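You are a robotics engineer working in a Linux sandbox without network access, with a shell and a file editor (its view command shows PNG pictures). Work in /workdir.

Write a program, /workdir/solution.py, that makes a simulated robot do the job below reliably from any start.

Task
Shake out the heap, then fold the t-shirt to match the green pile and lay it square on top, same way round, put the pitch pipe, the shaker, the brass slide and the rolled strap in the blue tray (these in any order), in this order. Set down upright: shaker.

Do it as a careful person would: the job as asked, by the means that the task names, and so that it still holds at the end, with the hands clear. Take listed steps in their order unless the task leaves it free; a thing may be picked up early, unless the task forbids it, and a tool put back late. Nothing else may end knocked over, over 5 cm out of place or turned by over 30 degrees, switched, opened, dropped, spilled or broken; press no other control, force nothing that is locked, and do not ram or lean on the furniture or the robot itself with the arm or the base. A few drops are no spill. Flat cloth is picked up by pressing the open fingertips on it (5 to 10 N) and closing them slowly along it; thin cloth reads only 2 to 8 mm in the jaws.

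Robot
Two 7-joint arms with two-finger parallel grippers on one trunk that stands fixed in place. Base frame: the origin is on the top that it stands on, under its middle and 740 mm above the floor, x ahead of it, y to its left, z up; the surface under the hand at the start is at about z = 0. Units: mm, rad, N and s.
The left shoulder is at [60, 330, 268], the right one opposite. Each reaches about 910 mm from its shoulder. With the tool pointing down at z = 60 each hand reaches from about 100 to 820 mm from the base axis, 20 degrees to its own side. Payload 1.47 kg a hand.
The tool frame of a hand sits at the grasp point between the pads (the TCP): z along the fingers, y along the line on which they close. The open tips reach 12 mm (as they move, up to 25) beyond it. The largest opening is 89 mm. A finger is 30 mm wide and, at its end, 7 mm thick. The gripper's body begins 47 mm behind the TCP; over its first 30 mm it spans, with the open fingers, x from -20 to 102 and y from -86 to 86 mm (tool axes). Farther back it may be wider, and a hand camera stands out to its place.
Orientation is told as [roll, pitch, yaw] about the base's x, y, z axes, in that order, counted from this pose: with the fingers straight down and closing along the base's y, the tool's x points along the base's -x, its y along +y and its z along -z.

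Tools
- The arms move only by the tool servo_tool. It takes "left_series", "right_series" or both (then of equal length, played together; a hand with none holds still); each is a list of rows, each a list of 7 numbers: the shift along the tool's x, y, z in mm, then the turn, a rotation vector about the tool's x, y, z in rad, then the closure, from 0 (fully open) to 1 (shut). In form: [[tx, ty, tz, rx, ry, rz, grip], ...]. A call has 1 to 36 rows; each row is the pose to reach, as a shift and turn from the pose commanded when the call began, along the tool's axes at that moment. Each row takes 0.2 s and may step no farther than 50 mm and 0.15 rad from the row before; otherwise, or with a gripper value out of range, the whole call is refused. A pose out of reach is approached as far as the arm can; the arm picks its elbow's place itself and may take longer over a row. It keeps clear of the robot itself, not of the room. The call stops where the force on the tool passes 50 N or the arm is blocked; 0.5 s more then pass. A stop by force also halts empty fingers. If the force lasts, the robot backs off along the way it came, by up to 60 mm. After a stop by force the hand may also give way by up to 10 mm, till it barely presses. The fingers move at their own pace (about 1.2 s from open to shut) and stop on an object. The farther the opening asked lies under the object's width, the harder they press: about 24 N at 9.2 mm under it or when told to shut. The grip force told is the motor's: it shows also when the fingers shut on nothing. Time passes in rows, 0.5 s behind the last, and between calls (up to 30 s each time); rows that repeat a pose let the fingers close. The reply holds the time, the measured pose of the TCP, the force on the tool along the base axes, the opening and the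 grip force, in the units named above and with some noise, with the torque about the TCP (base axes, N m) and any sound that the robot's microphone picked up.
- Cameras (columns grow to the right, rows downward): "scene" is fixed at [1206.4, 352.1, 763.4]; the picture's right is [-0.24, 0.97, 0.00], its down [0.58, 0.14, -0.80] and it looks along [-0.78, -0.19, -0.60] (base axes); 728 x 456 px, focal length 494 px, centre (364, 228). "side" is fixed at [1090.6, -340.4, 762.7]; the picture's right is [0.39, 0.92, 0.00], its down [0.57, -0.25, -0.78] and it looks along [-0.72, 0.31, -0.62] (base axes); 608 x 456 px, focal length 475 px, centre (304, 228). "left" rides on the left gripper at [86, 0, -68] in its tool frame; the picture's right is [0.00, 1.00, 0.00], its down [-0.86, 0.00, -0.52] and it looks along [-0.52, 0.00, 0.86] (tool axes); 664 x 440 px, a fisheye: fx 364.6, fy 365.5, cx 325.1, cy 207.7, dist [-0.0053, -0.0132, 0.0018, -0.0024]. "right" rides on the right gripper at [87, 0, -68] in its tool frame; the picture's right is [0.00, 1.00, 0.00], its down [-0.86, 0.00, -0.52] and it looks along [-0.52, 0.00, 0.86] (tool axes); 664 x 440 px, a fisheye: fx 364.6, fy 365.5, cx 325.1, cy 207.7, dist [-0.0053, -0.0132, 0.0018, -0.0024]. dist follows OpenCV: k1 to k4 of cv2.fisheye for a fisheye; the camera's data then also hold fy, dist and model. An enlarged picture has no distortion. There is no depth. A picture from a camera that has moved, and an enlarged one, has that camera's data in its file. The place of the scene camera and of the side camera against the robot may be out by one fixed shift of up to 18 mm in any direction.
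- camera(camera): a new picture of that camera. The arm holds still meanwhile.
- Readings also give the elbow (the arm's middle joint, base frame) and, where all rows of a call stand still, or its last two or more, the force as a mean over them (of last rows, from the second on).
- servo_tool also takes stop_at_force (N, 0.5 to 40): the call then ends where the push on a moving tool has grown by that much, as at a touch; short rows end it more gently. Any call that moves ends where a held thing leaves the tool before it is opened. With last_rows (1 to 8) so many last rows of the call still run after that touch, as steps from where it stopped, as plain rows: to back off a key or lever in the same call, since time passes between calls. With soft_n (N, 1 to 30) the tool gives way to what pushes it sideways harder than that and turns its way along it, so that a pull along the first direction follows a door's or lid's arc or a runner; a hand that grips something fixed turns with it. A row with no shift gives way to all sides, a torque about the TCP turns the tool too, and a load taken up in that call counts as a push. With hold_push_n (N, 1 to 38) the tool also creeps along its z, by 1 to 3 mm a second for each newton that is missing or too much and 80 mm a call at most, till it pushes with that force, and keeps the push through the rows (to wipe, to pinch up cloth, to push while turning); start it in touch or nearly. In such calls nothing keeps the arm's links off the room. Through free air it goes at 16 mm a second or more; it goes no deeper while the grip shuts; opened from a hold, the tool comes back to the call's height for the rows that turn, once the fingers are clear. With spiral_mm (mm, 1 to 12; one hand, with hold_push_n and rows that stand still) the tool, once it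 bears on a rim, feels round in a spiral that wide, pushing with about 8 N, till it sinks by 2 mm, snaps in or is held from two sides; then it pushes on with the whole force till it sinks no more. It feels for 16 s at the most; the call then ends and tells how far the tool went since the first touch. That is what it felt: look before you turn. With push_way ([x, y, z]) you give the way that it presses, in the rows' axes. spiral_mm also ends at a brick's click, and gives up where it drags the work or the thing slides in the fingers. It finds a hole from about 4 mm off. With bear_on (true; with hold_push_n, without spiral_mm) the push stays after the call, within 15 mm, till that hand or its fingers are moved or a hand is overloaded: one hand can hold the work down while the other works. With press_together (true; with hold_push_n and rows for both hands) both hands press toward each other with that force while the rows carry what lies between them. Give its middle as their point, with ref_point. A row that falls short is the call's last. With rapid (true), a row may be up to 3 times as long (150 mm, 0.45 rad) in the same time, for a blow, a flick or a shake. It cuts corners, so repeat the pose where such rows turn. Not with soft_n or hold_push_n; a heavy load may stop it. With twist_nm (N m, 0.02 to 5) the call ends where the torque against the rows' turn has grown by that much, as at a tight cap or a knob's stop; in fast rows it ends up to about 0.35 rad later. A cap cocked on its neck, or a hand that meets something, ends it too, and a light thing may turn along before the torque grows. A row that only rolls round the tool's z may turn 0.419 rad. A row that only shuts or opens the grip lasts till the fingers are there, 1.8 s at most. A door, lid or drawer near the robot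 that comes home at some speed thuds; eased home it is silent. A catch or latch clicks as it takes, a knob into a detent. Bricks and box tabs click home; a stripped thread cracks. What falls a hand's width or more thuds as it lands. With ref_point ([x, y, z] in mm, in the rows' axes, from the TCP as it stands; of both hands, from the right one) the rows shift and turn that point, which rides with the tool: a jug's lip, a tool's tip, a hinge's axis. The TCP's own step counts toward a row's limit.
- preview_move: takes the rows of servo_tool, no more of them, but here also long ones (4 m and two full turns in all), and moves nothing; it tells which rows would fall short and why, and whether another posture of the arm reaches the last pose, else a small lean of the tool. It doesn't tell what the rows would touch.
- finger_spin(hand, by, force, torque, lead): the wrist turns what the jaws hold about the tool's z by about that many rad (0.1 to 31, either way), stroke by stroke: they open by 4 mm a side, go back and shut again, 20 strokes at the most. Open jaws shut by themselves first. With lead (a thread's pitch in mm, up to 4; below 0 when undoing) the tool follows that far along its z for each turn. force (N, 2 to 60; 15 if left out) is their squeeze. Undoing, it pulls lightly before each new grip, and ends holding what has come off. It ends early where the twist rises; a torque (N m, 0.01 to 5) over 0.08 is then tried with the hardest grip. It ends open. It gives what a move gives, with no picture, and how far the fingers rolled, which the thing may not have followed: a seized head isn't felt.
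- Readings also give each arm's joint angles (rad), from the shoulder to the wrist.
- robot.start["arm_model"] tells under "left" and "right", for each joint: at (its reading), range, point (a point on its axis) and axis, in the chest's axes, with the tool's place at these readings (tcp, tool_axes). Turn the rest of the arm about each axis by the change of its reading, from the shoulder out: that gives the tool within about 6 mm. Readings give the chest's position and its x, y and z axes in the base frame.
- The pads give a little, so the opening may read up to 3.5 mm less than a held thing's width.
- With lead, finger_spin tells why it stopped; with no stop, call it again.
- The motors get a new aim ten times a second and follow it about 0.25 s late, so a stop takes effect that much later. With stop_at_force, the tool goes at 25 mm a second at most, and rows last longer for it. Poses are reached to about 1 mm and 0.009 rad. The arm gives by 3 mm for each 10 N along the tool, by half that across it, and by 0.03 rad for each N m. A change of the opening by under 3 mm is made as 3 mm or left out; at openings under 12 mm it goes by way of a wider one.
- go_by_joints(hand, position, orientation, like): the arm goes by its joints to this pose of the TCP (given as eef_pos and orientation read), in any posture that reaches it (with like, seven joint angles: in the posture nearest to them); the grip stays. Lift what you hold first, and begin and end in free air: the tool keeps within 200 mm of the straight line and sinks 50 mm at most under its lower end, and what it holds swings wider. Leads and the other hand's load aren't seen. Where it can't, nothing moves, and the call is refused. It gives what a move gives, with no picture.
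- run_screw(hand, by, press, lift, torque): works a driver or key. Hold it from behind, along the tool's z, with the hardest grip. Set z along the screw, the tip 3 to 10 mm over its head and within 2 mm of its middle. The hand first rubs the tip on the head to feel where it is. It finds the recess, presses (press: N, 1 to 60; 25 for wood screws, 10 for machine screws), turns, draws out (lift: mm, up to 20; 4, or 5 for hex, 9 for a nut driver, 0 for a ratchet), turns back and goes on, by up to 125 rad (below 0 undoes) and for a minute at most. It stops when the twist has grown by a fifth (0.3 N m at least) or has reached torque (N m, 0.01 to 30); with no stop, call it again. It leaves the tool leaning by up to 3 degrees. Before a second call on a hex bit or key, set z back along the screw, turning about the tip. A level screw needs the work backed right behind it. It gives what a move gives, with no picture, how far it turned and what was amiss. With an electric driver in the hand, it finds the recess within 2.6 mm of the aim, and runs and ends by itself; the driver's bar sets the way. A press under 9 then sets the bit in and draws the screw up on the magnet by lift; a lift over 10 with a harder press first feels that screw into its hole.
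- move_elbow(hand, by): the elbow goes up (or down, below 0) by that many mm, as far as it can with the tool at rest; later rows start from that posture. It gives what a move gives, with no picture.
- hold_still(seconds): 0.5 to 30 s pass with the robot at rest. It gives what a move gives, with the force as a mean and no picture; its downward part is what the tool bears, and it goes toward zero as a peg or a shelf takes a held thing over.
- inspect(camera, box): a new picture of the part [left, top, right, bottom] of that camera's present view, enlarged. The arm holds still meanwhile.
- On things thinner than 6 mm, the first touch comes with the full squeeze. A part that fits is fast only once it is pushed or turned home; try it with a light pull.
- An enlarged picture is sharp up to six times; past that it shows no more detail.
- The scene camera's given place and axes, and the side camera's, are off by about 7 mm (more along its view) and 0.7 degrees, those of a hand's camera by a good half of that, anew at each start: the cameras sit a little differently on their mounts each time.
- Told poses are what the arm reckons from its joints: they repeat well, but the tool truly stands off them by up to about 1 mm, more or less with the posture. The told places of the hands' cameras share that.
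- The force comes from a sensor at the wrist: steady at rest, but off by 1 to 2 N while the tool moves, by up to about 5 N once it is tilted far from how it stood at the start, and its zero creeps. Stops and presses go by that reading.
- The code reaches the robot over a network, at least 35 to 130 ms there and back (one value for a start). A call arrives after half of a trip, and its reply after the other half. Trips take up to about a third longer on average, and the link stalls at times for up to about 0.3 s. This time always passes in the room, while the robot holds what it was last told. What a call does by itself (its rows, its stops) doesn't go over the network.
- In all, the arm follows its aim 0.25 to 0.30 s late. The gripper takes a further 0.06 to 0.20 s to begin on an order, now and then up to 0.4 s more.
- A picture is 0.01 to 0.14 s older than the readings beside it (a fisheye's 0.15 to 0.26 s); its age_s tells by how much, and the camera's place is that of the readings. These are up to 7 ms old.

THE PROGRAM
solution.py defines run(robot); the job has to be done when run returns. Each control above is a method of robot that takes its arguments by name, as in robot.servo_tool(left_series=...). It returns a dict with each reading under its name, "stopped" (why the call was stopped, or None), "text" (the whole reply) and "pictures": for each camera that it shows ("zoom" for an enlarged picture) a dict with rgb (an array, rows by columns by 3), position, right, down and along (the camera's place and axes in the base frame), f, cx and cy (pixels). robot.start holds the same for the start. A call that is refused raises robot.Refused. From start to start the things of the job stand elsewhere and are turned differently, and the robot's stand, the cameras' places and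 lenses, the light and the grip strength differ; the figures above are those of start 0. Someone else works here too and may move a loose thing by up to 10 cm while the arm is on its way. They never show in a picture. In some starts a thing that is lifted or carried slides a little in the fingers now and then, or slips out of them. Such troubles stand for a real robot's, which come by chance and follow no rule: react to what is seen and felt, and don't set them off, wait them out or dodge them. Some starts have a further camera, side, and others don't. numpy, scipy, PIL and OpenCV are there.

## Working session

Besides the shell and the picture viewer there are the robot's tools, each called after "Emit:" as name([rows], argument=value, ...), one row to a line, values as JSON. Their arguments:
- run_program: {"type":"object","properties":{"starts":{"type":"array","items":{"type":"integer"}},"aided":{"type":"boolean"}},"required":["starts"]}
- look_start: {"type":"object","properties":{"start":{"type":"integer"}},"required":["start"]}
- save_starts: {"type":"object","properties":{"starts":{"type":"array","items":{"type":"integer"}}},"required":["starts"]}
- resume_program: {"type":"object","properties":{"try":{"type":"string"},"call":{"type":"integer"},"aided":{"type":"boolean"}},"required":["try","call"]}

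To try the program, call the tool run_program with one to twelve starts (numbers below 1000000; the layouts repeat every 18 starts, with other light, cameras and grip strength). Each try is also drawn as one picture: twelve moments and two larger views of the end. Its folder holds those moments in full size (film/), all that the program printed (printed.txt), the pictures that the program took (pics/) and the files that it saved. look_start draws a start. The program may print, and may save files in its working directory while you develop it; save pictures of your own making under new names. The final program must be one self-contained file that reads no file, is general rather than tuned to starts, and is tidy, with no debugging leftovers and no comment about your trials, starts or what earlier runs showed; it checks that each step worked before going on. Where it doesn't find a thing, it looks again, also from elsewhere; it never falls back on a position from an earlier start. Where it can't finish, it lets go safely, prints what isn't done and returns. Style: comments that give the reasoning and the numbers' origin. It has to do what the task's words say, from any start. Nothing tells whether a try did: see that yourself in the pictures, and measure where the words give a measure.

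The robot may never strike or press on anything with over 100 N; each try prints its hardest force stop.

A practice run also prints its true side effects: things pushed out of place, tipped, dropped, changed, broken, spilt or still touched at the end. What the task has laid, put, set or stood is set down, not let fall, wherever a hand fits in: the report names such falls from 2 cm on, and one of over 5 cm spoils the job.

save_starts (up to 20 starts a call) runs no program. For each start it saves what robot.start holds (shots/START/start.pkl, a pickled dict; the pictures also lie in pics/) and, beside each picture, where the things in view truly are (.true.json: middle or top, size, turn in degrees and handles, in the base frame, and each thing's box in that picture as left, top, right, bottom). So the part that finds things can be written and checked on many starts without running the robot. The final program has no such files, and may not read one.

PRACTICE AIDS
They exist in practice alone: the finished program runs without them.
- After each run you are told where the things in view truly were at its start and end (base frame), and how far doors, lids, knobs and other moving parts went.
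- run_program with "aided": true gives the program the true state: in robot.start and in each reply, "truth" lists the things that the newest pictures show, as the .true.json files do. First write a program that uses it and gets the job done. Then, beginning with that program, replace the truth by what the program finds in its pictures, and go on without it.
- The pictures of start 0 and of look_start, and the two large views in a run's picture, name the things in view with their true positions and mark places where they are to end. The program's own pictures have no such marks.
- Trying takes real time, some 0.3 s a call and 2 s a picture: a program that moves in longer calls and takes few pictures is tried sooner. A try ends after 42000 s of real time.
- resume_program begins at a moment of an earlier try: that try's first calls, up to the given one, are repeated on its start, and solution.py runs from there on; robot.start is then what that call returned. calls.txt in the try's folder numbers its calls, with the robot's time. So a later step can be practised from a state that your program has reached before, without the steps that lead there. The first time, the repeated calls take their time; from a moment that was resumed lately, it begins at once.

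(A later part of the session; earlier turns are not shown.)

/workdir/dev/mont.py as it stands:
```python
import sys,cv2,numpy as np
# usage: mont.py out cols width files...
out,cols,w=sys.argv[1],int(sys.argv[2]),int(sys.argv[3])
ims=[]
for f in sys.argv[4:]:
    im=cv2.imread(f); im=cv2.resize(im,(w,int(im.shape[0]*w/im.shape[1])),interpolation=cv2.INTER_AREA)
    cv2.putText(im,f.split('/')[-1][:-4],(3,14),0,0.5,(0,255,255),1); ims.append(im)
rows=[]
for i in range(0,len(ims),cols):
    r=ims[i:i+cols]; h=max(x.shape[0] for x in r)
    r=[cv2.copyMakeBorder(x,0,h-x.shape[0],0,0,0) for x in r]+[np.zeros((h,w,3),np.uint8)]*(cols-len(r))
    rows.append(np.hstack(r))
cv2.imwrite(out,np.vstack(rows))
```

Emit:
run_program(starts=[0,1,2,3,4,5,6,7,10,11,12,16], aided=true)

```text
start 0: the program ran to its end; ended at 61 s after 38 calls; force stops 1, the hardest at 57 N; side effects: none; picture: runs/006_start0/film.png
truly, at the start (base frame, mm): green t-shirt middle [620.0, -365.0, 34.0], its own corners (two of the hem, then the upper outer ends) [[551.0, -367.0, 2.0], [607.0, -366.0, 1.0], [652.0, -457.0, 1.0], [558.0, -285.0, 5.0]], the middle of its top edge [712.0, -367.0, 2.0], 21% lying open; pitch pipe middle [236.0, 471.0, 9.0], turned -90.0 degrees; lesson box top [454.0, 429.0, 4.0], turned -92.0 degrees; shaker middle [219.0, 401.0, 26.0], turned -100.0 degrees; brass slide middle [298.0, 468.0, 25.0], turned -85.0 degrees; rolled strap middle [320.0, 366.0, 20.0], turned -90.0 degrees; folded green t-shirt middle [318.0, -247.0, 39.0], turned -71.0 degrees; folded green t-shirt middle [316.0, -242.0, 18.0], turned -74.0 degrees; shirt board middle [314.0, -245.0, 4.0], turned -73.0 degrees
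truly, at the end (base frame, mm): green t-shirt middle [454.0, 68.0, 6.0], its own corners (two of the hem, then the upper outer ends) [[671.0, 222.0, 4.0], [665.0, -81.0, 2.0], [351.0, -103.0, 11.0], [395.0, 222.0, 8.0]], the middle of its top edge [257.0, 68.0, 2.0], 88% lying open; pitch pipe middle [236.0, 471.0, 9.0], turned -90.0 degrees; lesson box top [454.0, 429.0, 4.0], turned -92.0 degrees; shaker middle [219.0, 401.0, 26.0], turned -100.0 degrees; brass slide middle [298.0, 468.0, 25.0], turned -85.0 degrees; rolled strap middle [320.0, 366.0, 20.0], turned -90.0 degrees

start 1: the program ran to its end; ended at 62 s after 50 calls; force stops 2, the hardest at 66 N; side effects: none; picture: runs/006_start1/film.png
truly, at the start (base frame, mm): green t-shirt middle [577.0, -372.0, 34.0], its own corners (two of the hem, then the upper outer ends) [[508.0, -367.0, 2.0], [563.0, -372.0, 1.0], [598.0, -468.0, 1.0], [524.0, -286.0, 5.0]], the middle of its top edge [667.0, -385.0, 2.0], 21% lying open; pitch pipe middle [184.0, 424.0, 9.0], turned -102.0 degrees; lesson box top [398.0, 416.0, 4.0], turned -87.0 degrees; shaker middle [175.0, 321.0, 26.0], turned -107.0 degrees; brass slide middle [259.0, 407.0, 25.0], turned -60.0 degrees; rolled strap middle [256.0, 332.0, 20.0], turned -99.0 degrees
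truly, at the end (base frame, mm): green t-shirt middle [460.0, 60.0, 8.0], its own corners (two of the hem, then the upper outer ends) [[232.0, 33.0, 17.0], [374.0, -75.0, 9.0], [668.0, -81.0, 2.0], [422.0, 139.0, 8.0]], the middle of its top edge [625.0, 165.0, 2.0], 71% lying open; pitch pipe middle [184.0, 424.0, 9.0], turned -102.0 degrees; lesson box top [398.0, 416.0, 4.0], turned -87.0 degrees; shaker middle [175.0, 321.0, 26.0], turned -107.0 degrees; brass slide middle [259.0, 407.0, 25.0], turned -60.0 degrees; rolled strap middle [256.0, 332.0, 20.0], turned -99.0 degrees; folded green t-shirt middle [289.0, -328.0, 39.0], turned -97.0 degrees; folded green t-shirt middle [288.0, -330.0, 18.0], turned -100.0 degrees; shirt board middle [287.0, -324.0, 4.0], turned -98.0 degrees

start 2: the program ran to its end; ended at 53 s after 47 calls; force stops 0; side effects: none; picture: runs/006_start2/film.png
truly, at the start (base frame, mm): green t-shirt middle [562.0, -426.0, 34.0], its own corners (two of the hem, then the upper outer ends) [[493.0, -426.0, 2.0], [549.0, -427.0, 1.0], [590.0, -520.0, 1.0], [504.0, -344.0, 5.0]], the middle of its top edge [654.0, -432.0, 2.0], 21% lying open; pitch pipe middle [190.0, 268.0, 9.0], turned -87.0 degrees; lesson box top [400.0, 269.0, 4.0], turned -88.0 degrees; shaker middle [174.0, 188.0, 26.0], turned -91.0 degrees; brass slide middle [271.0, 268.0, 25.0], turned -67.0 degrees; rolled strap middle [254.0, 175.0, 20.0], turned -98.0 degrees; blue tray middle [400.0, 269.0, 18.0], turned -88.0 degrees; napkin middle [582.0, 262.0, 18.0], its own corners [[606.0, 371.0, 1.0], [562.0, 289.0, 2.0], [546.0, 130.0, 1.0], [634.0, 239.0, 1.0]], 26% lying open
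truly, at the end (base frame, mm): green t-shirt middle [361.0, -140.0, 10.0], its own corners (two of the hem, then the upper outer ends) [[332.0, -245.0, 2.0], [373.0, -347.0, 4.0], [590.0, -150.0, 13.0], [268.0, -22.0, 2.0]], the middle of its top edge [419.0, 44.0, 2.0], 61% lying open; pitch pipe middle [190.0, 268.0, 9.0], turned -87.0 degrees; lesson box top [400.0, 269.0, 4.0], turned -88.0 degrees; shaker middle [174.0, 188.0, 26.0], turned -91.0 degrees; brass slide middle [271.0, 268.0, 25.0], turned -67.0 degrees; rolled strap middle [254.0, 175.0, 20.0], turned -98.0 degrees

start 3: the program ran to its end; ended at 58 s after 39 calls; force stops 0; side effects: none; picture: runs/006_start3/film.png
truly, at the start (base frame, mm): green t-shirt middle [639.0, -255.0, 34.0], its own corners (two of the hem, then the upper outer ends) [[570.0, -251.0, 2.0], [625.0, -255.0, 1.0], [662.0, -350.0, 1.0], [584.0, -170.0, 5.0]], the middle of its top edge [730.0, -265.0, 2.0], 21% lying open; pitch pipe middle [240.0, 508.0, 9.0], turned -89.0 degrees; lesson box top [446.0, 490.0, 4.0], turned -94.0 degrees; shaker middle [228.0, 420.0, 26.0], turned -106.0 degrees; brass slide middle [314.0, 516.0, 25.0], turned -103.0 degrees; rolled strap middle [313.0, 421.0, 20.0], turned -98.0 degrees; folded green t-shirt middle [363.0, -249.0, 39.0], turned -85.0 degrees; folded green t-shirt middle [363.0, -243.0, 18.0], turned -87.0 degrees; shirt board middle [360.0, -246.0, 4.0], turned -86.0 degrees
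truly, at the end (base frame, mm): green t-shirt middle [446.0, 122.0, 7.0], its own corners (two of the hem, then the upper outer ends) [[663.0, 284.0, 3.0], [666.0, -35.0, 7.0], [330.0, -83.0, 3.0], [329.0, 341.0, 4.0]], the middle of its top edge [330.0, 116.0, 8.0], 86% lying open; pitch pipe middle [240.0, 508.0, 9.0], turned -89.0 degrees; lesson box top [446.0, 490.0, 4.0], turned -94.0 degrees; shaker middle [228.0, 420.0, 26.0], turned -106.0 degrees; brass slide middle [314.0, 516.0, 25.0], turned -103.0 degrees; rolled strap middle [313.0, 421.0, 20.0], turned -98.0 degrees

start 4: the program ran to its end; ended at 62 s after 41 calls; force stops 1, the hardest at 50 N; side effects: none; picture: runs/006_start4/film.png
truly, at the start (base frame, mm): green t-shirt middle [633.0, -293.0, 34.0], its own corners (two of the hem, then the upper outer ends) [[564.0, -286.0, 2.0], [620.0, -292.0, 1.0], [652.0, -389.0, 1.0], [581.0, -206.0, 5.0]], the middle of its top edge [723.0, -306.0, 2.0], 21% lying open; pitch pipe middle [228.0, 506.0, 9.0], turned -77.0 degrees; lesson box top [439.0, 499.0, 4.0], turned -90.0 degrees; shaker middle [239.0, 416.0, 26.0], turned -61.0 degrees; brass slide middle [305.0, 524.0, 25.0], turned -86.0 degrees; rolled strap middle [309.0, 445.0, 20.0], turned -87.0 degrees; folded green t-shirt middle [335.0, -202.0, 39.0], turned -110.0 degrees; folded green t-shirt middle [333.0, -196.0, 18.0], turned -112.0 degrees; shirt board middle [333.0, -198.0, 4.0], turned -111.0 degrees
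truly, at the end (base frame, mm): green t-shirt middle [441.0, 112.0, 5.0], its own corners (two of the hem, then the upper outer ends) [[668.0, 275.0, 3.0], [669.0, -43.0, 11.0], [348.0, -73.0, 7.0], [354.0, 269.0, 12.0]], the middle of its top edge [242.0, 109.0, 2.0], 96% lying open; pitch pipe middle [228.0, 506.0, 9.0], turned -77.0 degrees; lesson box top [439.0, 499.0, 4.0], turned -90.0 degrees; shaker middle [239.0, 416.0, 26.0], turned -61.0 degrees; brass slide middle [305.0, 524.0, 25.0], turned -86.0 degrees; rolled strap middle [309.0, 445.0, 20.0], turned -87.0 degrees

start 5: the program ran to its end; ended at 55 s after 38 calls; force stops 0; side effects: none; picture: runs/006_start5/film.png
truly, at the start (base frame, mm): green t-shirt middle [636.0, -382.0, 34.0], its own corners (two of the hem, then the upper outer ends) [[567.0, -385.0, 2.0], [623.0, -383.0, 1.0], [668.0, -474.0, 1.0], [573.0, -303.0, 5.0]], the middle of its top edge [728.0, -383.0, 2.0], 21% lying open; pitch pipe middle [238.0, 414.0, 9.0], turned -92.0 degrees; lesson box top [452.0, 422.0, 4.0], turned -87.0 degrees; shaker middle [238.0, 312.0, 26.0], turned -81.0 degrees; brass slide middle [300.0, 413.0, 25.0], turned -90.0 degrees; rolled strap middle [317.0, 319.0, 20.0], turned -87.0 degrees; blue tray middle [452.0, 422.0, 18.0], turned -87.0 degrees; napkin middle [632.0, 412.0, 18.0], its own corners [[656.0, 521.0, 1.0], [612.0, 439.0, 2.0], [596.0, 280.0, 1.0], [684.0, 389.0, 1.0]], 26% lying open
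truly, at the end (base frame, mm): green t-shirt middle [447.0, 14.0, 5.0], its own corners (two of the hem, then the upper outer ends) [[660.0, 174.0, 2.0], [665.0, -141.0, 15.0], [358.0, -172.0, 1.0], [388.0, 193.0, 9.0]], the middle of its top edge [250.0, 14.0, 2.0], 90% lying open; pitch pipe middle [238.0, 414.0, 9.0], turned -92.0 degrees; lesson box top [452.0, 422.0, 4.0], turned -87.0 degrees; shaker middle [238.0, 312.0, 26.0], turned -81.0 degrees; brass slide middle [300.0, 413.0, 25.0], turned -90.0 degrees; rolled strap middle [317.0, 319.0, 20.0], turned -87.0 degrees; folded green t-shirt middle [351.0, -368.0, 39.0], turned -104.0 degrees; folded green t-shirt middle [349.0, -366.0, 18.0], turned -107.0 degrees; shirt board middle [349.0, -364.0, 4.0], turned -105.0 degrees

start 6: the program ran to its end; ended at 59 s after 48 calls; force stops 3, the hardest at 60 N; side effects: none; picture: runs/006_start6/film.png
truly, at the start (base frame, mm): green t-shirt middle [625.0, -397.0, 34.0], its own corners (two of the hem, then the upper outer ends) [[556.0, -387.0, 2.0], [612.0, -396.0, 1.0], [640.0, -494.0, 1.0], [577.0, -308.0, 5.0]], the middle of its top edge [715.0, -415.0, 2.0], 21% lying open; pitch pipe middle [227.0, 416.0, 9.0], turned -84.0 degrees; lesson box top [455.0, 425.0, 4.0], turned -92.0 degrees; shaker middle [223.0, 335.0, 26.0], turned -95.0 degrees; brass slide middle [316.0, 393.0, 25.0], turned -101.0 degrees; rolled strap middle [313.0, 331.0, 20.0], turned -83.0 degrees; blue tray middle [455.0, 425.0, 18.0], turned -92.0 degrees; napkin middle [632.0, 412.0, 18.0], its own corners [[656.0, 521.0, 1.0], [612.0, 439.0, 2.0], [596.0, 280.0, 1.0], [684.0, 389.0, 1.0]], 26% lying open; folded green t-shirt middle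 [315.0, -309.0, 39.0], turned -78.0 degrees; folded green t-shirt middle [315.0, -300.0, 18.0], turned -80.0 degrees
truly, at the end (base frame, mm): green t-shirt middle [306.0, -43.0, 27.0], its own corners (two of the hem, then the upper outer ends) [[169.0, -31.0, 2.0], [298.0, -94.0, 1.0], [267.0, -144.0, 1.0], [375.0, -24.0, 1.0]], the middle of its top edge [305.0, -124.0, 5.0], 22% lying open; pitch pipe middle [227.0, 416.0, 9.0], turned -84.0 degrees; lesson box top [455.0, 425.0, 4.0], turned -92.0 degrees; shaker middle [223.0, 335.0, 26.0], turned -95.0 degrees; brass slide middle [316.0, 393.0, 25.0], turned -101.0 degrees; rolled strap middle [313.0, 331.0, 20.0], turned -83.0 degrees; folded green t-shirt middle [315.0, -309.0, 39.0], turned -78.0 degrees; folded green t-shirt middle [315.0, -300.0, 18.0], turned -80.0 degrees

start 7: the program ran to its end; ended at 61 s after 38 calls; force stops 0; side effects: none; picture: runs/006_start7/film.png
truly, at the start (base frame, mm): green t-shirt middle [568.0, -67.0, 34.0], its own corners (two of the hem, then the upper outer ends) [[499.0, -64.0, 2.0], [554.0, -67.0, 1.0], [592.0, -162.0, 1.0], [512.0, 17.0, 5.0]], the middle of its top edge [659.0, -77.0, 2.0], 21% lying open; pitch pipe middle [198.0, 662.0, 9.0], turned -78.0 degrees; lesson box top [395.0, 679.0, 4.0], turned -90.0 degrees; shaker middle [172.0, 573.0, 26.0], turned -104.0 degrees; brass slide middle [264.0, 651.0, 25.0], turned -73.0 degrees; rolled strap middle [256.0, 580.0, 20.0], turned -93.0 degrees; folded green t-shirt middle [275.0, -93.0, 39.0], turned -94.0 degrees; folded green t-shirt middle [273.0, -93.0, 18.0], turned -96.0 degrees; shirt board middle [272.0, -89.0, 4.0], turned -95.0 degrees
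truly, at the end (base frame, mm): green t-shirt middle [458.0, 281.0, 5.0], its own corners (two of the hem, then the upper outer ends) [[664.0, 442.0, 2.0], [669.0, 140.0, 10.0], [362.0, 130.0, 1.0], [381.0, 441.0, 1.0]], the middle of its top edge [261.0, 278.0, 2.0], 89% lying open; pitch pipe middle [198.0, 662.0, 9.0], turned -78.0 degrees; lesson box top [395.0, 679.0, 4.0], turned -90.0 degrees; shaker middle [172.0, 573.0, 26.0], turned -104.0 degrees; brass slide middle [264.0, 651.0, 25.0], turned -73.0 degrees; rolled strap middle [256.0, 580.0, 20.0], turned -93.0 degrees

start 10: the program ran to its end; ended at 62 s after 47 calls; force stops 2, the hardest at 78 N; side effects: none; picture: runs/006_start10/film.png
truly, at the start (base frame, mm): green t-shirt middle [617.0, -477.0, 34.0], its own corners (two of the hem, then the upper outer ends) [[548.0, -483.0, 2.0], [604.0, -479.0, 1.0], [653.0, -569.0, 1.0], [551.0, -401.0, 5.0]], the middle of its top edge [708.0, -475.0, 2.0], 21% lying open; pitch pipe middle [241.0, 303.0, 9.0], turned -80.0 degrees; lesson box top [445.0, 314.0, 4.0], turned -88.0 degrees; shaker middle [244.0, 231.0, 26.0], turned -81.0 degrees; brass slide middle [309.0, 314.0, 25.0], turned -85.0 degrees; rolled strap middle [319.0, 214.0, 20.0], turned -84.0 degrees; blue tray middle [445.0, 314.0, 18.0], turned -88.0 degrees; napkin middle [632.0, 312.0, 18.0], its own corners [[656.0, 421.0, 1.0], [612.0, 339.0, 2.0], [596.0, 180.0, 1.0], [684.0, 289.0, 1.0]], 26% lying open; folded green t-shirt middle [330.0, -397.0, 39.0], turned -84.0 degrees; folded green t-shirt middle [330.0, -390.0, 18.0], turned -87.0 degrees; shirt board middle [327.0, -394.0, 4.0], turned -85.0 degrees
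truly, at the end (base frame, mm): green t-shirt middle [458.0, -41.0, 7.0], its own corners (two of the hem, then the upper outer ends) [[253.0, -24.0, 2.0], [315.0, -232.0, 2.0], [659.0, -189.0, 10.0], [442.0, 100.0, 8.0]], the middle of its top edge [634.0, 57.0, 2.0], 75% lying open; pitch pipe middle [241.0, 303.0, 9.0], turned -80.0 degrees; lesson box top [445.0, 314.0, 4.0], turned -88.0 degrees; shaker middle [244.0, 231.0, 26.0], turned -81.0 degrees; brass slide middle [309.0, 314.0, 25.0], turned -85.0 degrees; rolled strap middle [319.0, 214.0, 20.0], turned -84.0 degrees

start 11: the program crashed; ended at 55 s after 41 calls; force stops 1, the hardest at 64 N; side effects: club shirt is still touched; picture: runs/006_start11/film.png
truly, at the start (base frame, mm): green t-shirt middle [634.0, -483.0, 34.0], its own corners (two of the hem, then the upper outer ends) [[565.0, -480.0, 2.0], [620.0, -483.0, 1.0], [656.0, -579.0, 1.0], [579.0, -398.0, 5.0]], the middle of its top edge [725.0, -494.0, 2.0], 21% lying open; pitch pipe middle [235.0, 297.0, 9.0], turned -84.0 degrees; lesson box top [450.0, 324.0, 4.0], turned -94.0 degrees; shaker middle [236.0, 231.0, 26.0], turned -95.0 degrees; brass slide middle [330.0, 327.0, 25.0], turned -102.0 degrees; rolled strap middle [302.0, 221.0, 20.0], turned -75.0 degrees; blue tray middle [450.0, 324.0, 18.0], turned -94.0 degrees
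truly, at the end (base frame, mm): green t-shirt middle [448.0, -91.0, 13.0], its own corners (two of the hem, then the upper outer ends) [[405.0, -196.0, 2.0], [410.0, -296.0, 2.0], [594.0, -169.0, 69.0], [338.0, 137.0, 11.0]], the middle of its top edge [563.0, 62.0, 33.0], 68% lying open; pitch pipe middle [235.0, 297.0, 9.0], turned -84.0 degrees; lesson box top [450.0, 324.0, 4.0], turned -94.0 degrees; shaker middle [236.0, 231.0, 26.0], turned -95.0 degrees; brass slide middle [330.0, 327.0, 25.0], turned -102.0 degrees; rolled strap middle [302.0, 221.0, 20.0], turned -75.0 degrees; napkin middle [632.0, 312.0, 18.0], its own corners [[656.0, 421.0, 1.0], [612.0, 339.0, 2.0], [596.0, 180.0, 1.0], [684.0, 289.0, 1.0]], 26% lying open; blue tray middle [450.0, 324.0, 18.0], turned -94.0 degrees; guitar hardware leaflet middle [460.0, -26.0, -182.0], turned 0.0 degrees; tape echo leaflet middle [460.0, -223.0, -182.0], turned 0.0 degrees; amplifier leaflet middle [460.0, 171.0, -182.0], turned 0.0 degrees; folded green t-shirt middle [347.0, -467.0, 39.0], turned -96.0 degrees; folded green t-shirt middle [345.0, -469.0, 18.0], turned -98.0 degrees; shirt board middle [344.0, -464.0, 4.0], turned -97.0 degrees; brass thumb nut middle [618.0, 345.0, -193.0], turned -90.0 degrees; mailer leaflet middle [460.0, -420.0, -182.0], turned 0.0 degrees
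Traceback (most recent call last):
  File "solution.py", line 405, in run
    b.play(series(*[both(b, 330, lane, half, z) for z in (400, 490, 400, 490, 490)]), rapid=True)
    ~~~~~~^^^^^^^^^^^^^^^^^^^^^^^^^^^^^^^^^^^^^^^^^^^^^^^^^^^^^^^^^^^^^^^^^^^^^^^^^^^^^^^^^^^^^^^
  File "solution.py", line 82, in play
    self.last = self.robot.servo_tool(**args, **opts)
                ~~~~~~~~~~~~~~~~~~~~~^^^^^^^^^^^^^^^^
Refused: row 1 steps farther than a row can; nothing moved

start 12: the program ran to its end; ended at 58 s after 48 calls; force stops 3, the hardest at 65 N; side effects: none; picture: runs/006_start12/film.png
truly, at the start (base frame, mm): green t-shirt middle [631.0, -441.0, 34.0], its own corners (two of the hem, then the upper outer ends) [[561.0, -439.0, 2.0], [617.0, -441.0, 1.0], [655.0, -536.0, 1.0], [574.0, -357.0, 5.0]], the middle of its top edge [722.0, -450.0, 2.0], 21% lying open; pitch pipe middle [237.0, 366.0, 9.0], turned -86.0 degrees; lesson box top [448.0, 352.0, 4.0], turned -89.0 degrees; shaker middle [231.0, 289.0, 26.0], turned -111.0 degrees; brass slide middle [298.0, 380.0, 25.0], turned -57.0 degrees; rolled strap middle [306.0, 287.0, 20.0], turned -67.0 degrees; blue tray middle [448.0, 352.0, 18.0], turned -89.0 degrees; napkin middle [632.0, 362.0, 18.0], its own corners [[656.0, 471.0, 1.0], [612.0, 389.0, 2.0], [596.0, 230.0, 1.0], [684.0, 339.0, 1.0]], 26% lying open
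truly, at the end (base frame, mm): green t-shirt middle [439.0, 0.0, 5.0], its own corners (two of the hem, then the upper outer ends) [[379.0, -79.0, 2.0], [378.0, -214.0, 2.0], [665.0, -117.0, 6.0], [351.0, 244.0, 8.0]], the middle of its top edge [576.0, 127.0, 2.0], 80% lying open; pitch pipe middle [237.0, 366.0, 9.0], turned -86.0 degrees; lesson box top [448.0, 352.0, 4.0], turned -89.0 degrees; shaker middle [231.0, 289.0, 26.0], turned -111.0 degrees; brass slide middle [298.0, 380.0, 25.0], turned -57.0 degrees; rolled strap middle [306.0, 287.0, 20.0], turned -67.0 degrees; blue tray middle [448.0, 352.0, 18.0], turned -89.0 degrees

start 16: the program ran to its end; ended at 75 s after 48 calls; force stops 2, the hardest at 67 N; side effects: none; picture: runs/006_start16/film.png
truly, at the start (base frame, mm): green t-shirt middle [524.0, -496.0, 34.0], its own corners (two of the hem, then the upper outer ends) [[455.0, -494.0, 2.0], [511.0, -496.0, 1.0], [550.0, -591.0, 1.0], [467.0, -413.0, 5.0]], the middle of its top edge [616.0, -504.0, 2.0], 21% lying open; pitch pipe middle [135.0, 216.0, 9.0], turned -98.0 degrees; lesson box top [347.0, 190.0, 4.0], turned -94.0 degrees; shaker middle [149.0, 149.0, 26.0], turned -82.0 degrees; brass slide middle [220.0, 204.0, 25.0], turned -91.0 degrees; rolled strap middle [218.0, 113.0, 20.0], turned -82.0 degrees; blue tray middle [347.0, 190.0, 18.0], turned -94.0 degrees; napkin middle [532.0, 212.0, 18.0], its own corners [[556.0, 321.0, 1.0], [512.0, 239.0, 2.0], [496.0, 80.0, 1.0], [584.0, 189.0, 1.0]], 26% lying open
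truly, at the end (base frame, mm): green t-shirt middle [339.0, -259.0, 15.0], its own corners (two of the hem, then the upper outer ends) [[357.0, -282.0, 2.0], [241.0, -224.0, 44.0], [592.0, -268.0, 5.0], [256.0, -125.0, 3.0]], the middle of its top edge [338.0, -246.0, 40.0], 32% lying open; pitch pipe middle [135.0, 216.0, 9.0], turned -98.0 degrees; lesson box top [347.0, 190.0, 4.0], turned -94.0 degrees; shaker middle [149.0, 149.0, 26.0], turned -82.0 degrees; brass slide middle [220.0, 204.0, 25.0], turned -91.0 degrees; rolled strap middle [218.0, 113.0, 20.0], turned -82.0 degrees
```

```bash
cd /workdir && python3 dev/mont.py viz/m1.png 3 640 $(for n in 0 3 4 5 7 12; do echo runs/006_start$n/s3.jpg; done) && for n in 0 1 2 3 4 5 6 7 10 11 12 16; do echo == $n; head -1 runs/006_start$n/log.txt; tail -1 runs/006_start$n/log.txt | cut -c1-100; done; cat runs/006_start0/log.txt | cut -c1-260
```

```text
== 0
0 (0.45, 'plain') 00:09:49
done 00:58:28
== 1
1 (0.0, 'shake') 00:12:02
done 00:58:25
== 2
2 (0.25, 'drag') 00:11:57
done 00:46:05
== 3
3 (0.45, 'fling') 00:12:04
done 01:03:13
== 4
4 (0.45, 'shake') 00:09:48
done 00:59:19
== 5
5 (0.7, 'drag') 00:12:16
done 01:01:17
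== 6
6 (0.0, 'fling') 00:12:00
done 00:56:13
== 7
7 (0.45, 'plain') 00:09:49
done 01:02:02
== 10
10 (0.25, 'plain') 00:09:48
done 00:54:03
== 11
11 (0.45, 'shake') 00:09:49
  TRUTH side [[405.0, -196.0, 2.0], [410.0, -296.0, 2.0], [594.0, -170.0, 67.0], [338.0, 137.0, 11.0
== 12
12 (0.7, 'fling') 00:11:51
done 00:49:57
== 16
16 (0.45, 'drag') 00:09:46
done 01:04:40
0 (0.45, 'plain') 00:09:49
  t=2.8 dt=2.8 wall=11 n=11 {'rapid': True} l:[344.0, 379.9, 541.4] e=0 F[0.4, -0.3, -0.2] w=88.9 r:[343.8, -380.0, 541.5] e=1 F[-0.6, 1.0, -0.4] w=88.9
  TRUTH left [[551.0, -367.0, 2.0], [607.0, -366.0, 1.0], [652.0, -457.0, 1.0], [558.0, -285.0, 5.0]] [712.0, -367.0, 2.0] 120.0 0.21
  TRUTH right [[551.0, -367.0, 2.0], [607.0, -366.0, 1.0], [652.0, -457.0, 1.0], [558.0, -285.0, 5.0]] [712.0, -367.0, 2.0] 120.0 0.21
fills [0.9023857672154886, 0.7264227948396239]
  t=4.4 dt=1.6 wall=11 n=4 {'rapid': True} r:[271.7, -242.0, 355.3] e=1 F[-0.8, 0.7, -0.4] w=88.9
  TRUTH right [[551.0, -367.0, 2.0], [607.0, -366.0, 1.0], [652.0, -457.0, 1.0], [558.0, -285.0, 5.0]] [712.0, -367.0, 2.0] 120.0 0.21
pile (array([ 311.96519694, -242.24409133]), array([0.9451213 , 0.32671965]), np.float64(217.3645498723506), np.float64(180.7890061995669))
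lane 71.0 341.0 -101.30168663210303
  t=6.1 dt=1.7 wall=12 n=4 {'rapid': True} r:[537.1, -357.1, 325.9] e=1 F[-0.6, 0.7, -0.7] w=88.9
  TRUTH right [[551.0, -367.0, 2.0], [607.0, -366.0, 1.0], [652.0, -457.0, 1.0], [558.0, -285.0, 5.0]] [712.0, -367.0, 2.0] 120.0 0.21
  t=10.1 dt=4.0 wall=23 n=8 {'rapid': True} l:[541.7, -267.6, 139.7] e=1 F[0.0, 0.5, 0.1] w=27.7 r:[660.4, -450.0, 135.0] e=1 F[0.0, -0.3, 0.1] w=27.7
  t=12.3 dt=2.2 wall=161 n=4  l:[542.6, -267.4, 29.0] e=1 F[-0.3, 0.4, 0.4] w=27.7 r:[662.0, -451.2, 29.3] e=5 F[-0.3, 0.1, 6.0] w=27.7
  t=17.9 dt=5.6 wall=539 n=1  l:[542.6, -267.4, 29.3] e=1 F[0.0, 0.1, -0.1] w=1.4 r:[661.6, -449.8, 28.3] e=4 F[-0.6, 1.1, 4.9] w=2.9
  TRUTH left [[550.0, -368.0, 2.0], [607.0, -369.0, 1.0], [653.0, -460.0, 1.0], [560.0, -285.0, 6.0]] [715.0, -367.0, 2.0] 107.0 0.22
  TRUTH right [[550.0, -368.0, 2.0], [607.0, -369.0, 1.0], [653.0, -460.0, 1.0], [560.0, -285.0, 6.0]] [715.0, -367.0, 2.0] 107.0 0.22
  t=22.2 dt=4.3 wall=291 n=17  l:[519.4, 262.0, 430.0] e=1 F[-0.1, -0.1, -0.4] w=1.4 r:[519.4, -119.0, 430.2] e=1 F[0.1, 0.3, -0.6] w=2.9
  t=25.8 dt=3.6 wall=209 n=18 {'stop_at_force': 2.5} l:[520.0, 325.5, 430.1] e=26 F[0.0, -2.2, -0.5] w=1.4 r:[519.6, -183.0, 429.7] e=26 F[0.0, 1.8, -0.3] w=2.9 stopped in row 15 (right hand): the force on the tool changed by as much as was asked; the commande
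  TRUTH scene [[521.0, 191.0, 136.0], [510.0, -92.0, 139.0], [526.0, -175.0, 403.0], [516.0, 308.0, 392.0]] [519.0, 60.0, 323.0] 420.0 0.18
  t=27.5 dt=1.7 wall=95 n=5 {'rapid': True} l:[519.9, 320.8, 430.5] e=1 F[-0.2, -1.5, 0.0] w=1.4 r:[520.2, -179.2, 430.9] e=1 F[-0.1, 1.5, -0.7] w=2.9
  TRUTH scene [[523.0, 199.0, 127.0], [515.0, -94.0, 132.0], [524.0, -172.0, 402.0], [516.0, 305.0, 391.0]] [526.0, 60.0, 314.0] 419.0 0.18
  t=31.5 dt=4.0 wall=279 n=16  l:[338.5, 294.5, 50.1] e=17 F[-0.5, 0.4, -0.6] w=1.4 r:[358.7, -142.9, 75.4] e=47 F[-2.8, 0.8, 4.0] w=2.5 stops so far: 1, the hardest at 57 N stopped in row 16 (right hand): the force on the tool passed its limit at 57 N (the re
  t=34.0 dt=2.5 wall=182 n=1  l:[339.7, 293.4, 50.4] e=2 F[0.0, 0.1, 0.2] w=35.6 r:[358.4, -142.9, 75.7] e=0 F[-0.5, 0.2, -0.3] w=35.6 stops so far: 1, the hardest at 57 N
  t=35.2 dt=1.2 wall=77 n=3  l:[339.5, 293.4, 140.3] e=2 F[0.0, 0.2, -0.3] w=35.6 r:[360.2, -144.5, 165.0] e=2 F[0.2, 0.2, -0.1] w=35.6 stops so far: 1, the hardest at 57 N
  t=37.4 dt=2.2 wall=22 n=8 {'rapid': True} l:[394.7, 69.5, 540.0] e=2 F[-0.8, 0.3, -0.3] w=88.6 r:[331.0, -563.5, 376.1] e=5 F[-0.2, 0.0, -0.5] w=88.9 stops so far: 1, the hardest at 57 N
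  TRUTH left [[623.0, 207.0, 3.0], [607.0, -104.0, 6.0], [382.0, -140.0, 52.0], [358.0, 294.0, 1.0]] [437.0, 59.0, 6.0] 62.0 0.66
hem [613.18881682 206.81118318] [601.43145751 -96.        ] 303.0393508409773
  t=40.3 dt=2.9 wall=15 n=7 {'rapid': True} l:[602.7, 184.6, 135.1] e=2 F[-0.2, 0.2, 0.1] w=28.1 r:[593.9, -76.7, 134.2] e=4 F[-0.4, -0.1, -0.5] w=27.7 stops so far: 1, the hardest at 57 N
  t=41.8 dt=1.5 wall=44 n=4  l:[603.6, 184.6, 27.4] e=4 F[-1.2, -0.5, 6.5] w=28.1 r:[594.6, -74.9, 27.7] e=5 F[-0.6, -1.3, 6.7] w=28.1 stops so far: 1, the hardest at 57 N
  t=47.4 dt=5.6 wall=432 n=1  l:[604.1, 184.6, 27.3] e=4 F[-1.2, 0.0, 5.5] w=3.6 r:[594.6, -74.4, 27.5] e=4 F[-0.2, 0.1, 6.4] w=4.0 stops so far: 1, the hardest at 57 N
  TRUTH left [[619.0, 206.0, 5.0], [598.0, -105.0, 1.0], [381.0, -140.0, 52.0], [365.0, 291.0, 1.0]] [447.0, 58.0, 6.0] 60.0 0.63
  TRUTH right [[619.0, 206.0, 5.0], [598.0, -105.0, 1.0], [381.0, -140.0, 52.0], [365.0, 291.0, 1.0]] [447.0, 58.0, 6.0] 60.0 0.63
  t=50.7 dt=3.3 wall=162 n=13  l:[330.8, 200.6, 478.8] e=2 F[-0.1, -0.4, -0.2] w=3.6 r:[333.3, -64.6, 479.7] e=5 F[0.3, 0.0, -0.6] w=3.2 stops so far: 1, the hardest at 57 N
  TRUTH scene [[347.0, 220.0, 454.0], [349.0, -87.0, 447.0], [297.0, -121.0, 145.0], [308.0, 259.0, 146.0]] [318.0, 65.0, 60.0] 467.0 0.14
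  TRUTH side [[346.0, 220.0, 454.0], [349.0, -87.0, 447.0], [294.0, -121.0, 146.0], [305.0, 258.0, 147.0]] [312.0, 64.0, 61.0] 467.0 0.15
  t=55.2 dt=4.5 wall=167 n=18  l:[651.2, 202.3, 35.6] e=1 F[-0.2, 0.3, -0.6] w=3.6 r:[652.1, -63.1, 33.9] e=4 F[-0.9, 0.1, -0.4] w=3.2 stops so far: 1, the hardest at 57 N
  TRUTH scene [[667.0, 221.0, 8.0], [664.0, -80.0, 1.0], [351.0, -103.0, 11.0], [395.0, 222.0, 8.0]] [257.0, 68.0, 2.0] 38.0 0.86
  t=57.5 dt=2.3 wall=76 n=1  l:[651.2, 202.0, 35.6] e=1 F[-0.2, 0.3, -0.1] w=35.6 r:[652.0, -62.4, 34.4] e=3 F[-0.2, 0.0, -0.3] w=35.3 stops so far: 1, the hardest at 57 N
  t=58.7 dt=1.2 wall=20 n=3  l:[661.0, 201.4, 126.3] e=2 F[-0.2, 0.0, -0.2] w=35.6 r:[661.5, -62.5, 123.9] e=3 F[-0.3, 0.1, -0.6] w=35.3 stops so far: 1, the hardest at 57 N
  t=61.1 dt=2.4 wall=12 n=8 {'rapid': True} l:[364.5, 69.2, 540.0] e=2 F[-0.2, 0.2, -0.1] w=88.9 r:[330.9, -562.9, 376.6] e=5 F[-0.1, 0.2, 0.0] w=88.6 stops so far: 1, the hardest at 57 N
  TRUTH left [[671.0, 222.0, 4.0], [665.0, -81.0, 2.0], [351.0, -103.0, 11.0], [395.0, 222.0, 8.0]] [257.0, 68.0, 2.0] 38.0 0.88
done 00:58:28
```

View /workdir/viz/m1.png

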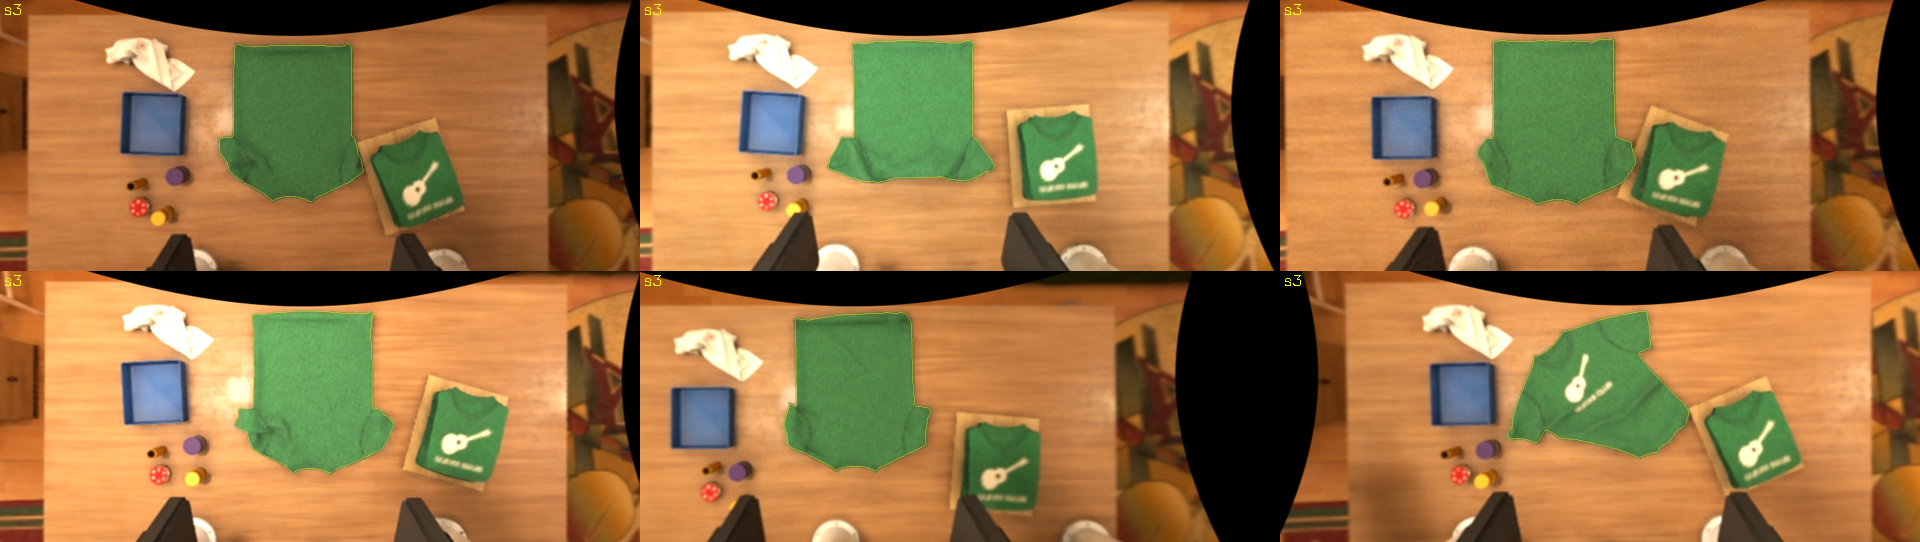

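```bash
cd /workdir && for n in 1 2 4 6 10 11 12 16; do echo == $n; grep -E "stopped|drag|moved|lane|refus|short" runs/006_start$n/log.txt | sed 's/stops so far[^s]*st at [0-9]* N//' | cut -c1-330; done; python3 - <<'E'
import cv2,numpy as np
rows=[]
for ns in ((1,2,6,10),(11,12,16,0)):
  for s in ('s0','s1'):
    r=[]
    for n in ns:
        im=cv2.imread(f'runs/006_start{n}/{s}.jpg')
        im=im[0:400,850+100:850+700].copy(); im=cv2.resize(im,None,fx=.8,fy=.8)
        cv2.putText(im,f'{n} {s}',(3,14),0,0.5,(0,255,255),1); r.append(im)
    rows.append(np.hstack(r))
cv2.imwrite('viz/m2.png',np.vstack(rows))
E
```

```text
== 1
lane 26.0 296.0 -203.63245496694256
drag [  0. 105.]
moved [  0.72496347 -10.75440072] [ 0.61731573 40.16652224]
  t=29.3 dt=1.2 wall=121 n=18 {'stop_at_force': 2.5} l:[518.1, 211.2, 429.8] e=95 F[0.0, -8.0, 0.3] w=3.6 r:[514.4, -154.1, 433.5] e=93 F[-0.3, 8.4, -0.1] w=3.6 stopped in row 3 (left hand): the force on the tool changed by as much as was asked; the commanded pose now lies on the row's line, as far along as the tool got
  t=46.5 dt=1.0 wall=58 n=1  l:[504.5, 187.5, 31.1] e=14 F[-2.5, -0.3, 0.6] w=2.1 r:[552.9, -9.4, 28.6] e=11 F[0.5, 0.2, 1.5] w=6.1  stopped in row 1 (left hand): the force on the tool passed its limit at 54 N (the readings are from after the stop) (hand on the other arm); the commanded pose is now the measured one
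  t=51.2 dt=1.2 wall=44 n=5 {'rapid': True} l:[337.3, 125.1, 433.3] e=57 F[-1.5, -1.3, 3.0] w=2.1 r:[333.3, -78.9, 423.2] e=68 F[0.4, -3.7, -1.6] w=3.6  stopped in row 2 (left hand): the force on the tool passed its limit at 66 N (the readings are from after the stop) (hand on the other arm); the commanded pose is now the measur
== 2
2 (0.25, 'drag') 00:11:57
lane -120.0 150.0 -362.2120768902814
drag [ 0. 85.]
moved [ 0.21233688 -9.65476221] [-8. 20.]
  t=28.5 dt=1.3 wall=103 n=18 {'stop_at_force': 2.5} l:[517.7, 70.0, 433.6] e=90 F[0.8, -5.8, -0.4] w=3.6 r:[517.6, -304.1, 430.9] e=96 F[-0.3, 5.9, 0.0] w=2.9 stopped in row 3 (right hand): the force on the tool changed by as much as was asked; the commanded pose now lies on the row's line, as far along as the tool got
  t=42.4 dt=2.2 wall=11 n=8 {'rapid': True} l:[554.7, -60.3, 165.9] e=59 F[-12.2, 33.7, -13.0] w=28.3 r:[593.1, -185.1, 177.2] e=57 F[11.9, -34.8, 12.4] w=27.6 left hand out of reach, approached as far as the arm can: row 7 (row 7: the arm would meet the other arm; short by 29.0 mm and 0.052 rad)
  t=43.2 dt=0.8 wall=6 n=5  l:[555.8, -59.0, 167.6] e=152 F[0.4, 0.8, -0.8] w=28.3 r:[592.5, -179.7, 176.7] e=155 F[0.1, 0.4, -0.7] w=27.6 left hand out of reach, approached as far as the arm can: row 1 (row 1: the arm would meet the other arm; short by 32.0 mm and 0.017 rad) right hand out of reach, approached as far as the arm
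  t=44.5 dt=1.3 wall=9 n=4  l:[557.6, -66.3, 79.1] e=70 F[-1.3, 1.1, -3.6] w=0.0 r:[595.3, -195.5, 94.9] e=85 F[0.3, -1.1, -2.8] w=0.0 left hand out of reach, approached as far as the arm can: row 4 (row 4: the arm would meet the other arm; short by 31.0 mm and 0.017 rad) right hand out of reach, approached as far as the arm can
  t=46.1 dt=1.6 wall=11 n=12  l:[495.7, -62.7, 165.3] e=357 F[5.0, 39.4, -3.4] w=0.0 r:[497.2, -185.9, 177.1] e=348 F[-3.6, -39.0, 3.1] w=0.0 left hand out of reach, approached as far as the arm can: row 4 (row 4: the arm would meet the other arm; short by 36.0 mm and 0.087 rad) right hand out of reach, approached as far as the 
  t=47.1 dt=1.0 wall=6 n=26  l:[494.5, -64.9, 167.7] e=196 F[0.1, -0.1, 1.1] w=0.0 r:[497.2, -184.3, 177.5] e=203 F[0.2, 0.7, 0.5] w=0.0 left hand out of reach, approached as far as the arm can: row 1 (row 1: the arm would meet the other arm; short by 33.0 mm and 0.017 rad) right hand out of reach, approached as far as the arm c
== 4
lane 121.0 391.0 -59.90933342215894
  t=22.5 dt=2.5 wall=180 n=18 {'stop_at_force': 2.5} l:[519.5, 345.1, 430.0] e=56 F[0.2, -1.6, -0.2] w=2.7 r:[520.1, -103.4, 429.4] e=56 F[0.1, 1.7, -0.5] w=1.5 stopped in row 9 (left hand): the force on the tool changed by as much as was asked; the commanded pose now lies on the row's line, as far along as the tool got
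  t=28.6 dt=4.2 wall=322 n=16  l:[341.3, 337.4, 49.2] e=15 F[0.2, -0.7, 0.1] w=2.7 r:[341.5, -96.0, 53.3] e=18 F[-0.5, 0.3, 3.0] w=1.5  stopped in row 16 (right hand): the force on the tool passed its limit at 50 N (the readings are from after the stop); the commanded pose is now the measured one
== 6
lane 36.0 306.0 -177.30185246170967
drag [  0. 185.]
moved [ 1.56053327 -6.14004358] [  8.79393924 104.40202025]
  t=30.7 dt=1.2 wall=130 n=18 {'stop_at_force': 2.5} l:[516.8, 218.4, 431.0] e=98 F[0.5, -8.7, 0.0] w=4.1 r:[513.7, -143.3, 433.4] e=93 F[-0.3, 8.6, -0.2] w=3.2 stopped in row 3 (left hand): the force on the tool changed by as much as was asked; the commanded pose now lies on the row's line, as far along as the tool got
  t=46.4 dt=0.9 wall=52 n=1  l:[558.8, 196.5, 27.9] e=11 F[0.9, 0.8, 1.9] w=16.5 r:[586.0, -3.3, 27.7] e=13 F[-3.5, -4.6, 1.4] w=2.7  stopped in row 1 (left hand): the force on the tool passed its limit at 60 N (the readings are from after the stop) (hand on the other arm); the commanded pose is now the measured one
  t=49.7 dt=3.3 wall=148 n=13  l:[362.2, 125.8, 428.9] e=60 F[-0.7, -0.2, 2.3] w=0.0 r:[360.2, -68.1, 420.7] e=68 F[0.2, -0.5, 1.6] w=2.7  stopped in row 13 (right hand): the force on the tool passed its limit at 51 N (the readings are from after the stop) (hand on the other arm); the commanded pose is now the measured one
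  t=52.2 dt=1.1 wall=37 n=9 {'rapid': True} l:[271.4, 135.1, 483.0] e=584 F[-2.4, -0.9, 3.1] w=0.0 r:[260.1, -60.7, 472.4] e=584 F[-0.5, 0.1, 1.3] w=2.7  stopped in row 3 (right hand): the force on the tool passed its limit at 51 N (the readings are from after the stop) (hand on the other arm); the commanded pose is now the meas
== 10
lane -81.0 189.0 -272.12942450084086
drag [  0. 165.]
moved [-0.04754775 12.00209204] [-9.51471863 44.        ]
  t=31.3 dt=2.0 wall=125 n=18 {'stop_at_force': 2.5} l:[519.1, 138.9, 429.8] e=68 F[0.0, -2.6, 0.1] w=2.8 r:[520.5, -300.5, 429.5] e=68 F[-0.1, 1.7, 0.1] w=2.8 stopped in row 7 (left hand): the force on the tool changed by as much as was asked; the commanded pose now lies on the row's line, as far along as the tool got
  t=37.2 dt=4.2 wall=291 n=16  l:[343.2, 136.7, 51.1] e=17 F[0.4, -2.0, 0.4] w=2.8 r:[359.9, -294.0, 72.7] e=44 F[-0.7, 1.0, -0.1] w=2.8  stopped in row 16 (right hand): the force on the tool passed its limit at 78 N (the readings are from after the stop); the commanded pose is now the measured one
  t=50.0 dt=1.8 wall=118 n=13  l:[534.8, 34.8, 118.2] e=416 F[1.9, 1.5, 1.7] w=2.5 r:[558.8, -169.7, 128.5] e=419 F[0.5, -1.2, 0.0] w=2.5  stopped in row 5 (right hand): the force on the tool passed its limit at 65 N (the readings are from after the stop) (hand on the other arm); the commanded pose is now the measured one
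== 11
lane -77.50614463664172 196.0 -351.01228927328344
drag [  0. 140.]
moved [ 1.70266889 -8.65476221] [-0.25988463 62.        ]
  t=36.2 dt=1.5 wall=80 n=18 {'stop_at_force': 2.5} l:[520.1, 125.2, 431.2] e=77 F[-0.2, -1.5, -0.4] w=2.8 r:[520.1, -279.8, 431.6] e=78 F[-0.3, 1.2, -0.8] w=2.4 stopped in row 5 (left hand): the force on the tool changed by as much as was asked; the commanded pose now lies on the row's line, as far along as the tool got
  t=54.4 dt=1.6 wall=67 n=13  l:[564.7, 30.0, 92.0] e=454 F[1.9, 2.8, 2.1] w=2.4 r:[588.7, -176.3, 101.6] e=458 F[0.9, -1.2, 1.5] w=4.4  stopped in row 4 (left hand): the force on the tool passed its limit at 64 N (the readings are from after the stop) (hand on the other arm); the commanded pose is now the measured one
== 12
lane -8.0 262.0 -241.9483897226691
drag [ 0. 55.]
moved [  0.56854249 -15.        ] [-18.48528137  12.        ]
  t=32.3 dt=1.9 wall=104 n=18 {'stop_at_force': 2.5} l:[519.8, 202.6, 430.1] e=69 F[0.3, -2.8, -0.2] w=2.6 r:[520.1, -218.2, 429.2] e=70 F[-0.3, 2.8, -0.2] w=2.6 stopped in row 7 (right hand): the force on the tool changed by as much as was asked; the commanded pose now lies on the row's line, as far along as the tool got
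  t=47.3 dt=0.9 wall=53 n=1  l:[609.9, 77.2, 26.9] e=14 F[-1.0, -0.6, 5.0] w=0.0 r:[655.5, -118.3, 31.9] e=13 F[-0.6, 1.2, -0.7] w=2.3  stopped in row 1 (right hand): the force on the tool passed its limit at 58 N (the readings are from after the stop) (hand on the other arm); the commanded pose is now the measured one
  t=50.4 dt=3.1 wall=53 n=13  l:[388.0, 100.9, 388.7] e=110 F[-1.2, -2.3, 3.0] w=0.0 r:[389.0, -90.7, 401.5] e=99 F[-1.6, 1.2, 3.7] w=0.0  stopped in row 12 (right hand): the force on the tool passed its limit at 54 N (the readings are from after the stop) (hand on the other arm); the commanded pose is now the measured one
  t=52.7 dt=1.0 wall=7 n=9 {'rapid': True} l:[258.7, 91.0, 470.6] e=583 F[-5.5, 9.0, 7.5] w=0.0 r:[257.2, -105.2, 476.4] e=589 F[-3.5, -7.6, 5.2] w=0.0  stopped in row 3 (left hand): the force on the tool passed its limit at 65 N (the readings are from after the stop) (hand on the other arm); the commanded pose is now the measur
== 16
16 (0.45, 'drag') 00:09:46
lane -182.0 88.0 -434.08334974469034
drag [ 0. 70.]
moved [ -1.24177414 -13.14422766] [-8. 16.]
  t=46.6 dt=2.1 wall=110 n=18 {'stop_at_force': 2.5} l:[519.3, 96.7, 430.4] e=63 F[-0.1, -3.2, -0.3] w=2.5 r:[520.3, -336.6, 430.0] e=63 F[0.0, 2.7, 0.1] w=2.5 stopped in row 8 (right hand): the force on the tool changed by as much as was asked; the commanded pose now lies on the row's line, as far along as the tool got
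  t=52.0 dt=3.7 wall=166 n=15  l:[229.3, 32.4, 40.5] e=2 F[0.0, -2.3, 0.1] w=2.5 r:[237.4, -394.7, 48.1] e=11 F[0.1, 2.8, 0.2] w=2.5 right hand out of reach, approached as far as the arm can: row 15 (row 15: the arm would meet the robot's body; short by 12.0 mm and 0.0 rad)
  t=62.0 dt=1.0 wall=24 n=1  l:[474.3, -131.8, 26.4] e=6 F[-1.0, 0.0, 4.0] w=10.8 r:[526.7, -330.6, 30.9] e=14 F[-0.7, 2.4, -0.9] w=6.5  stopped in row 1 (left hand): the force on the tool passed its limit at 67 N (the readings are from after the stop) (hand on the other arm); the commanded pose is now the measured one
  t=64.9 dt=2.9 wall=60 n=12  l:[353.0, -75.1, 367.9] e=115 F[1.3, 1.1, 3.1] w=0.0 r:[338.3, -271.9, 376.7] e=104 F[-1.8, 0.3, 3.8] w=1.9  stopped in row 11 (left hand): the force on the tool passed its limit at 51 N (the readings are from after the stop) (hand on the other arm); the commanded pose is now the measured one
```

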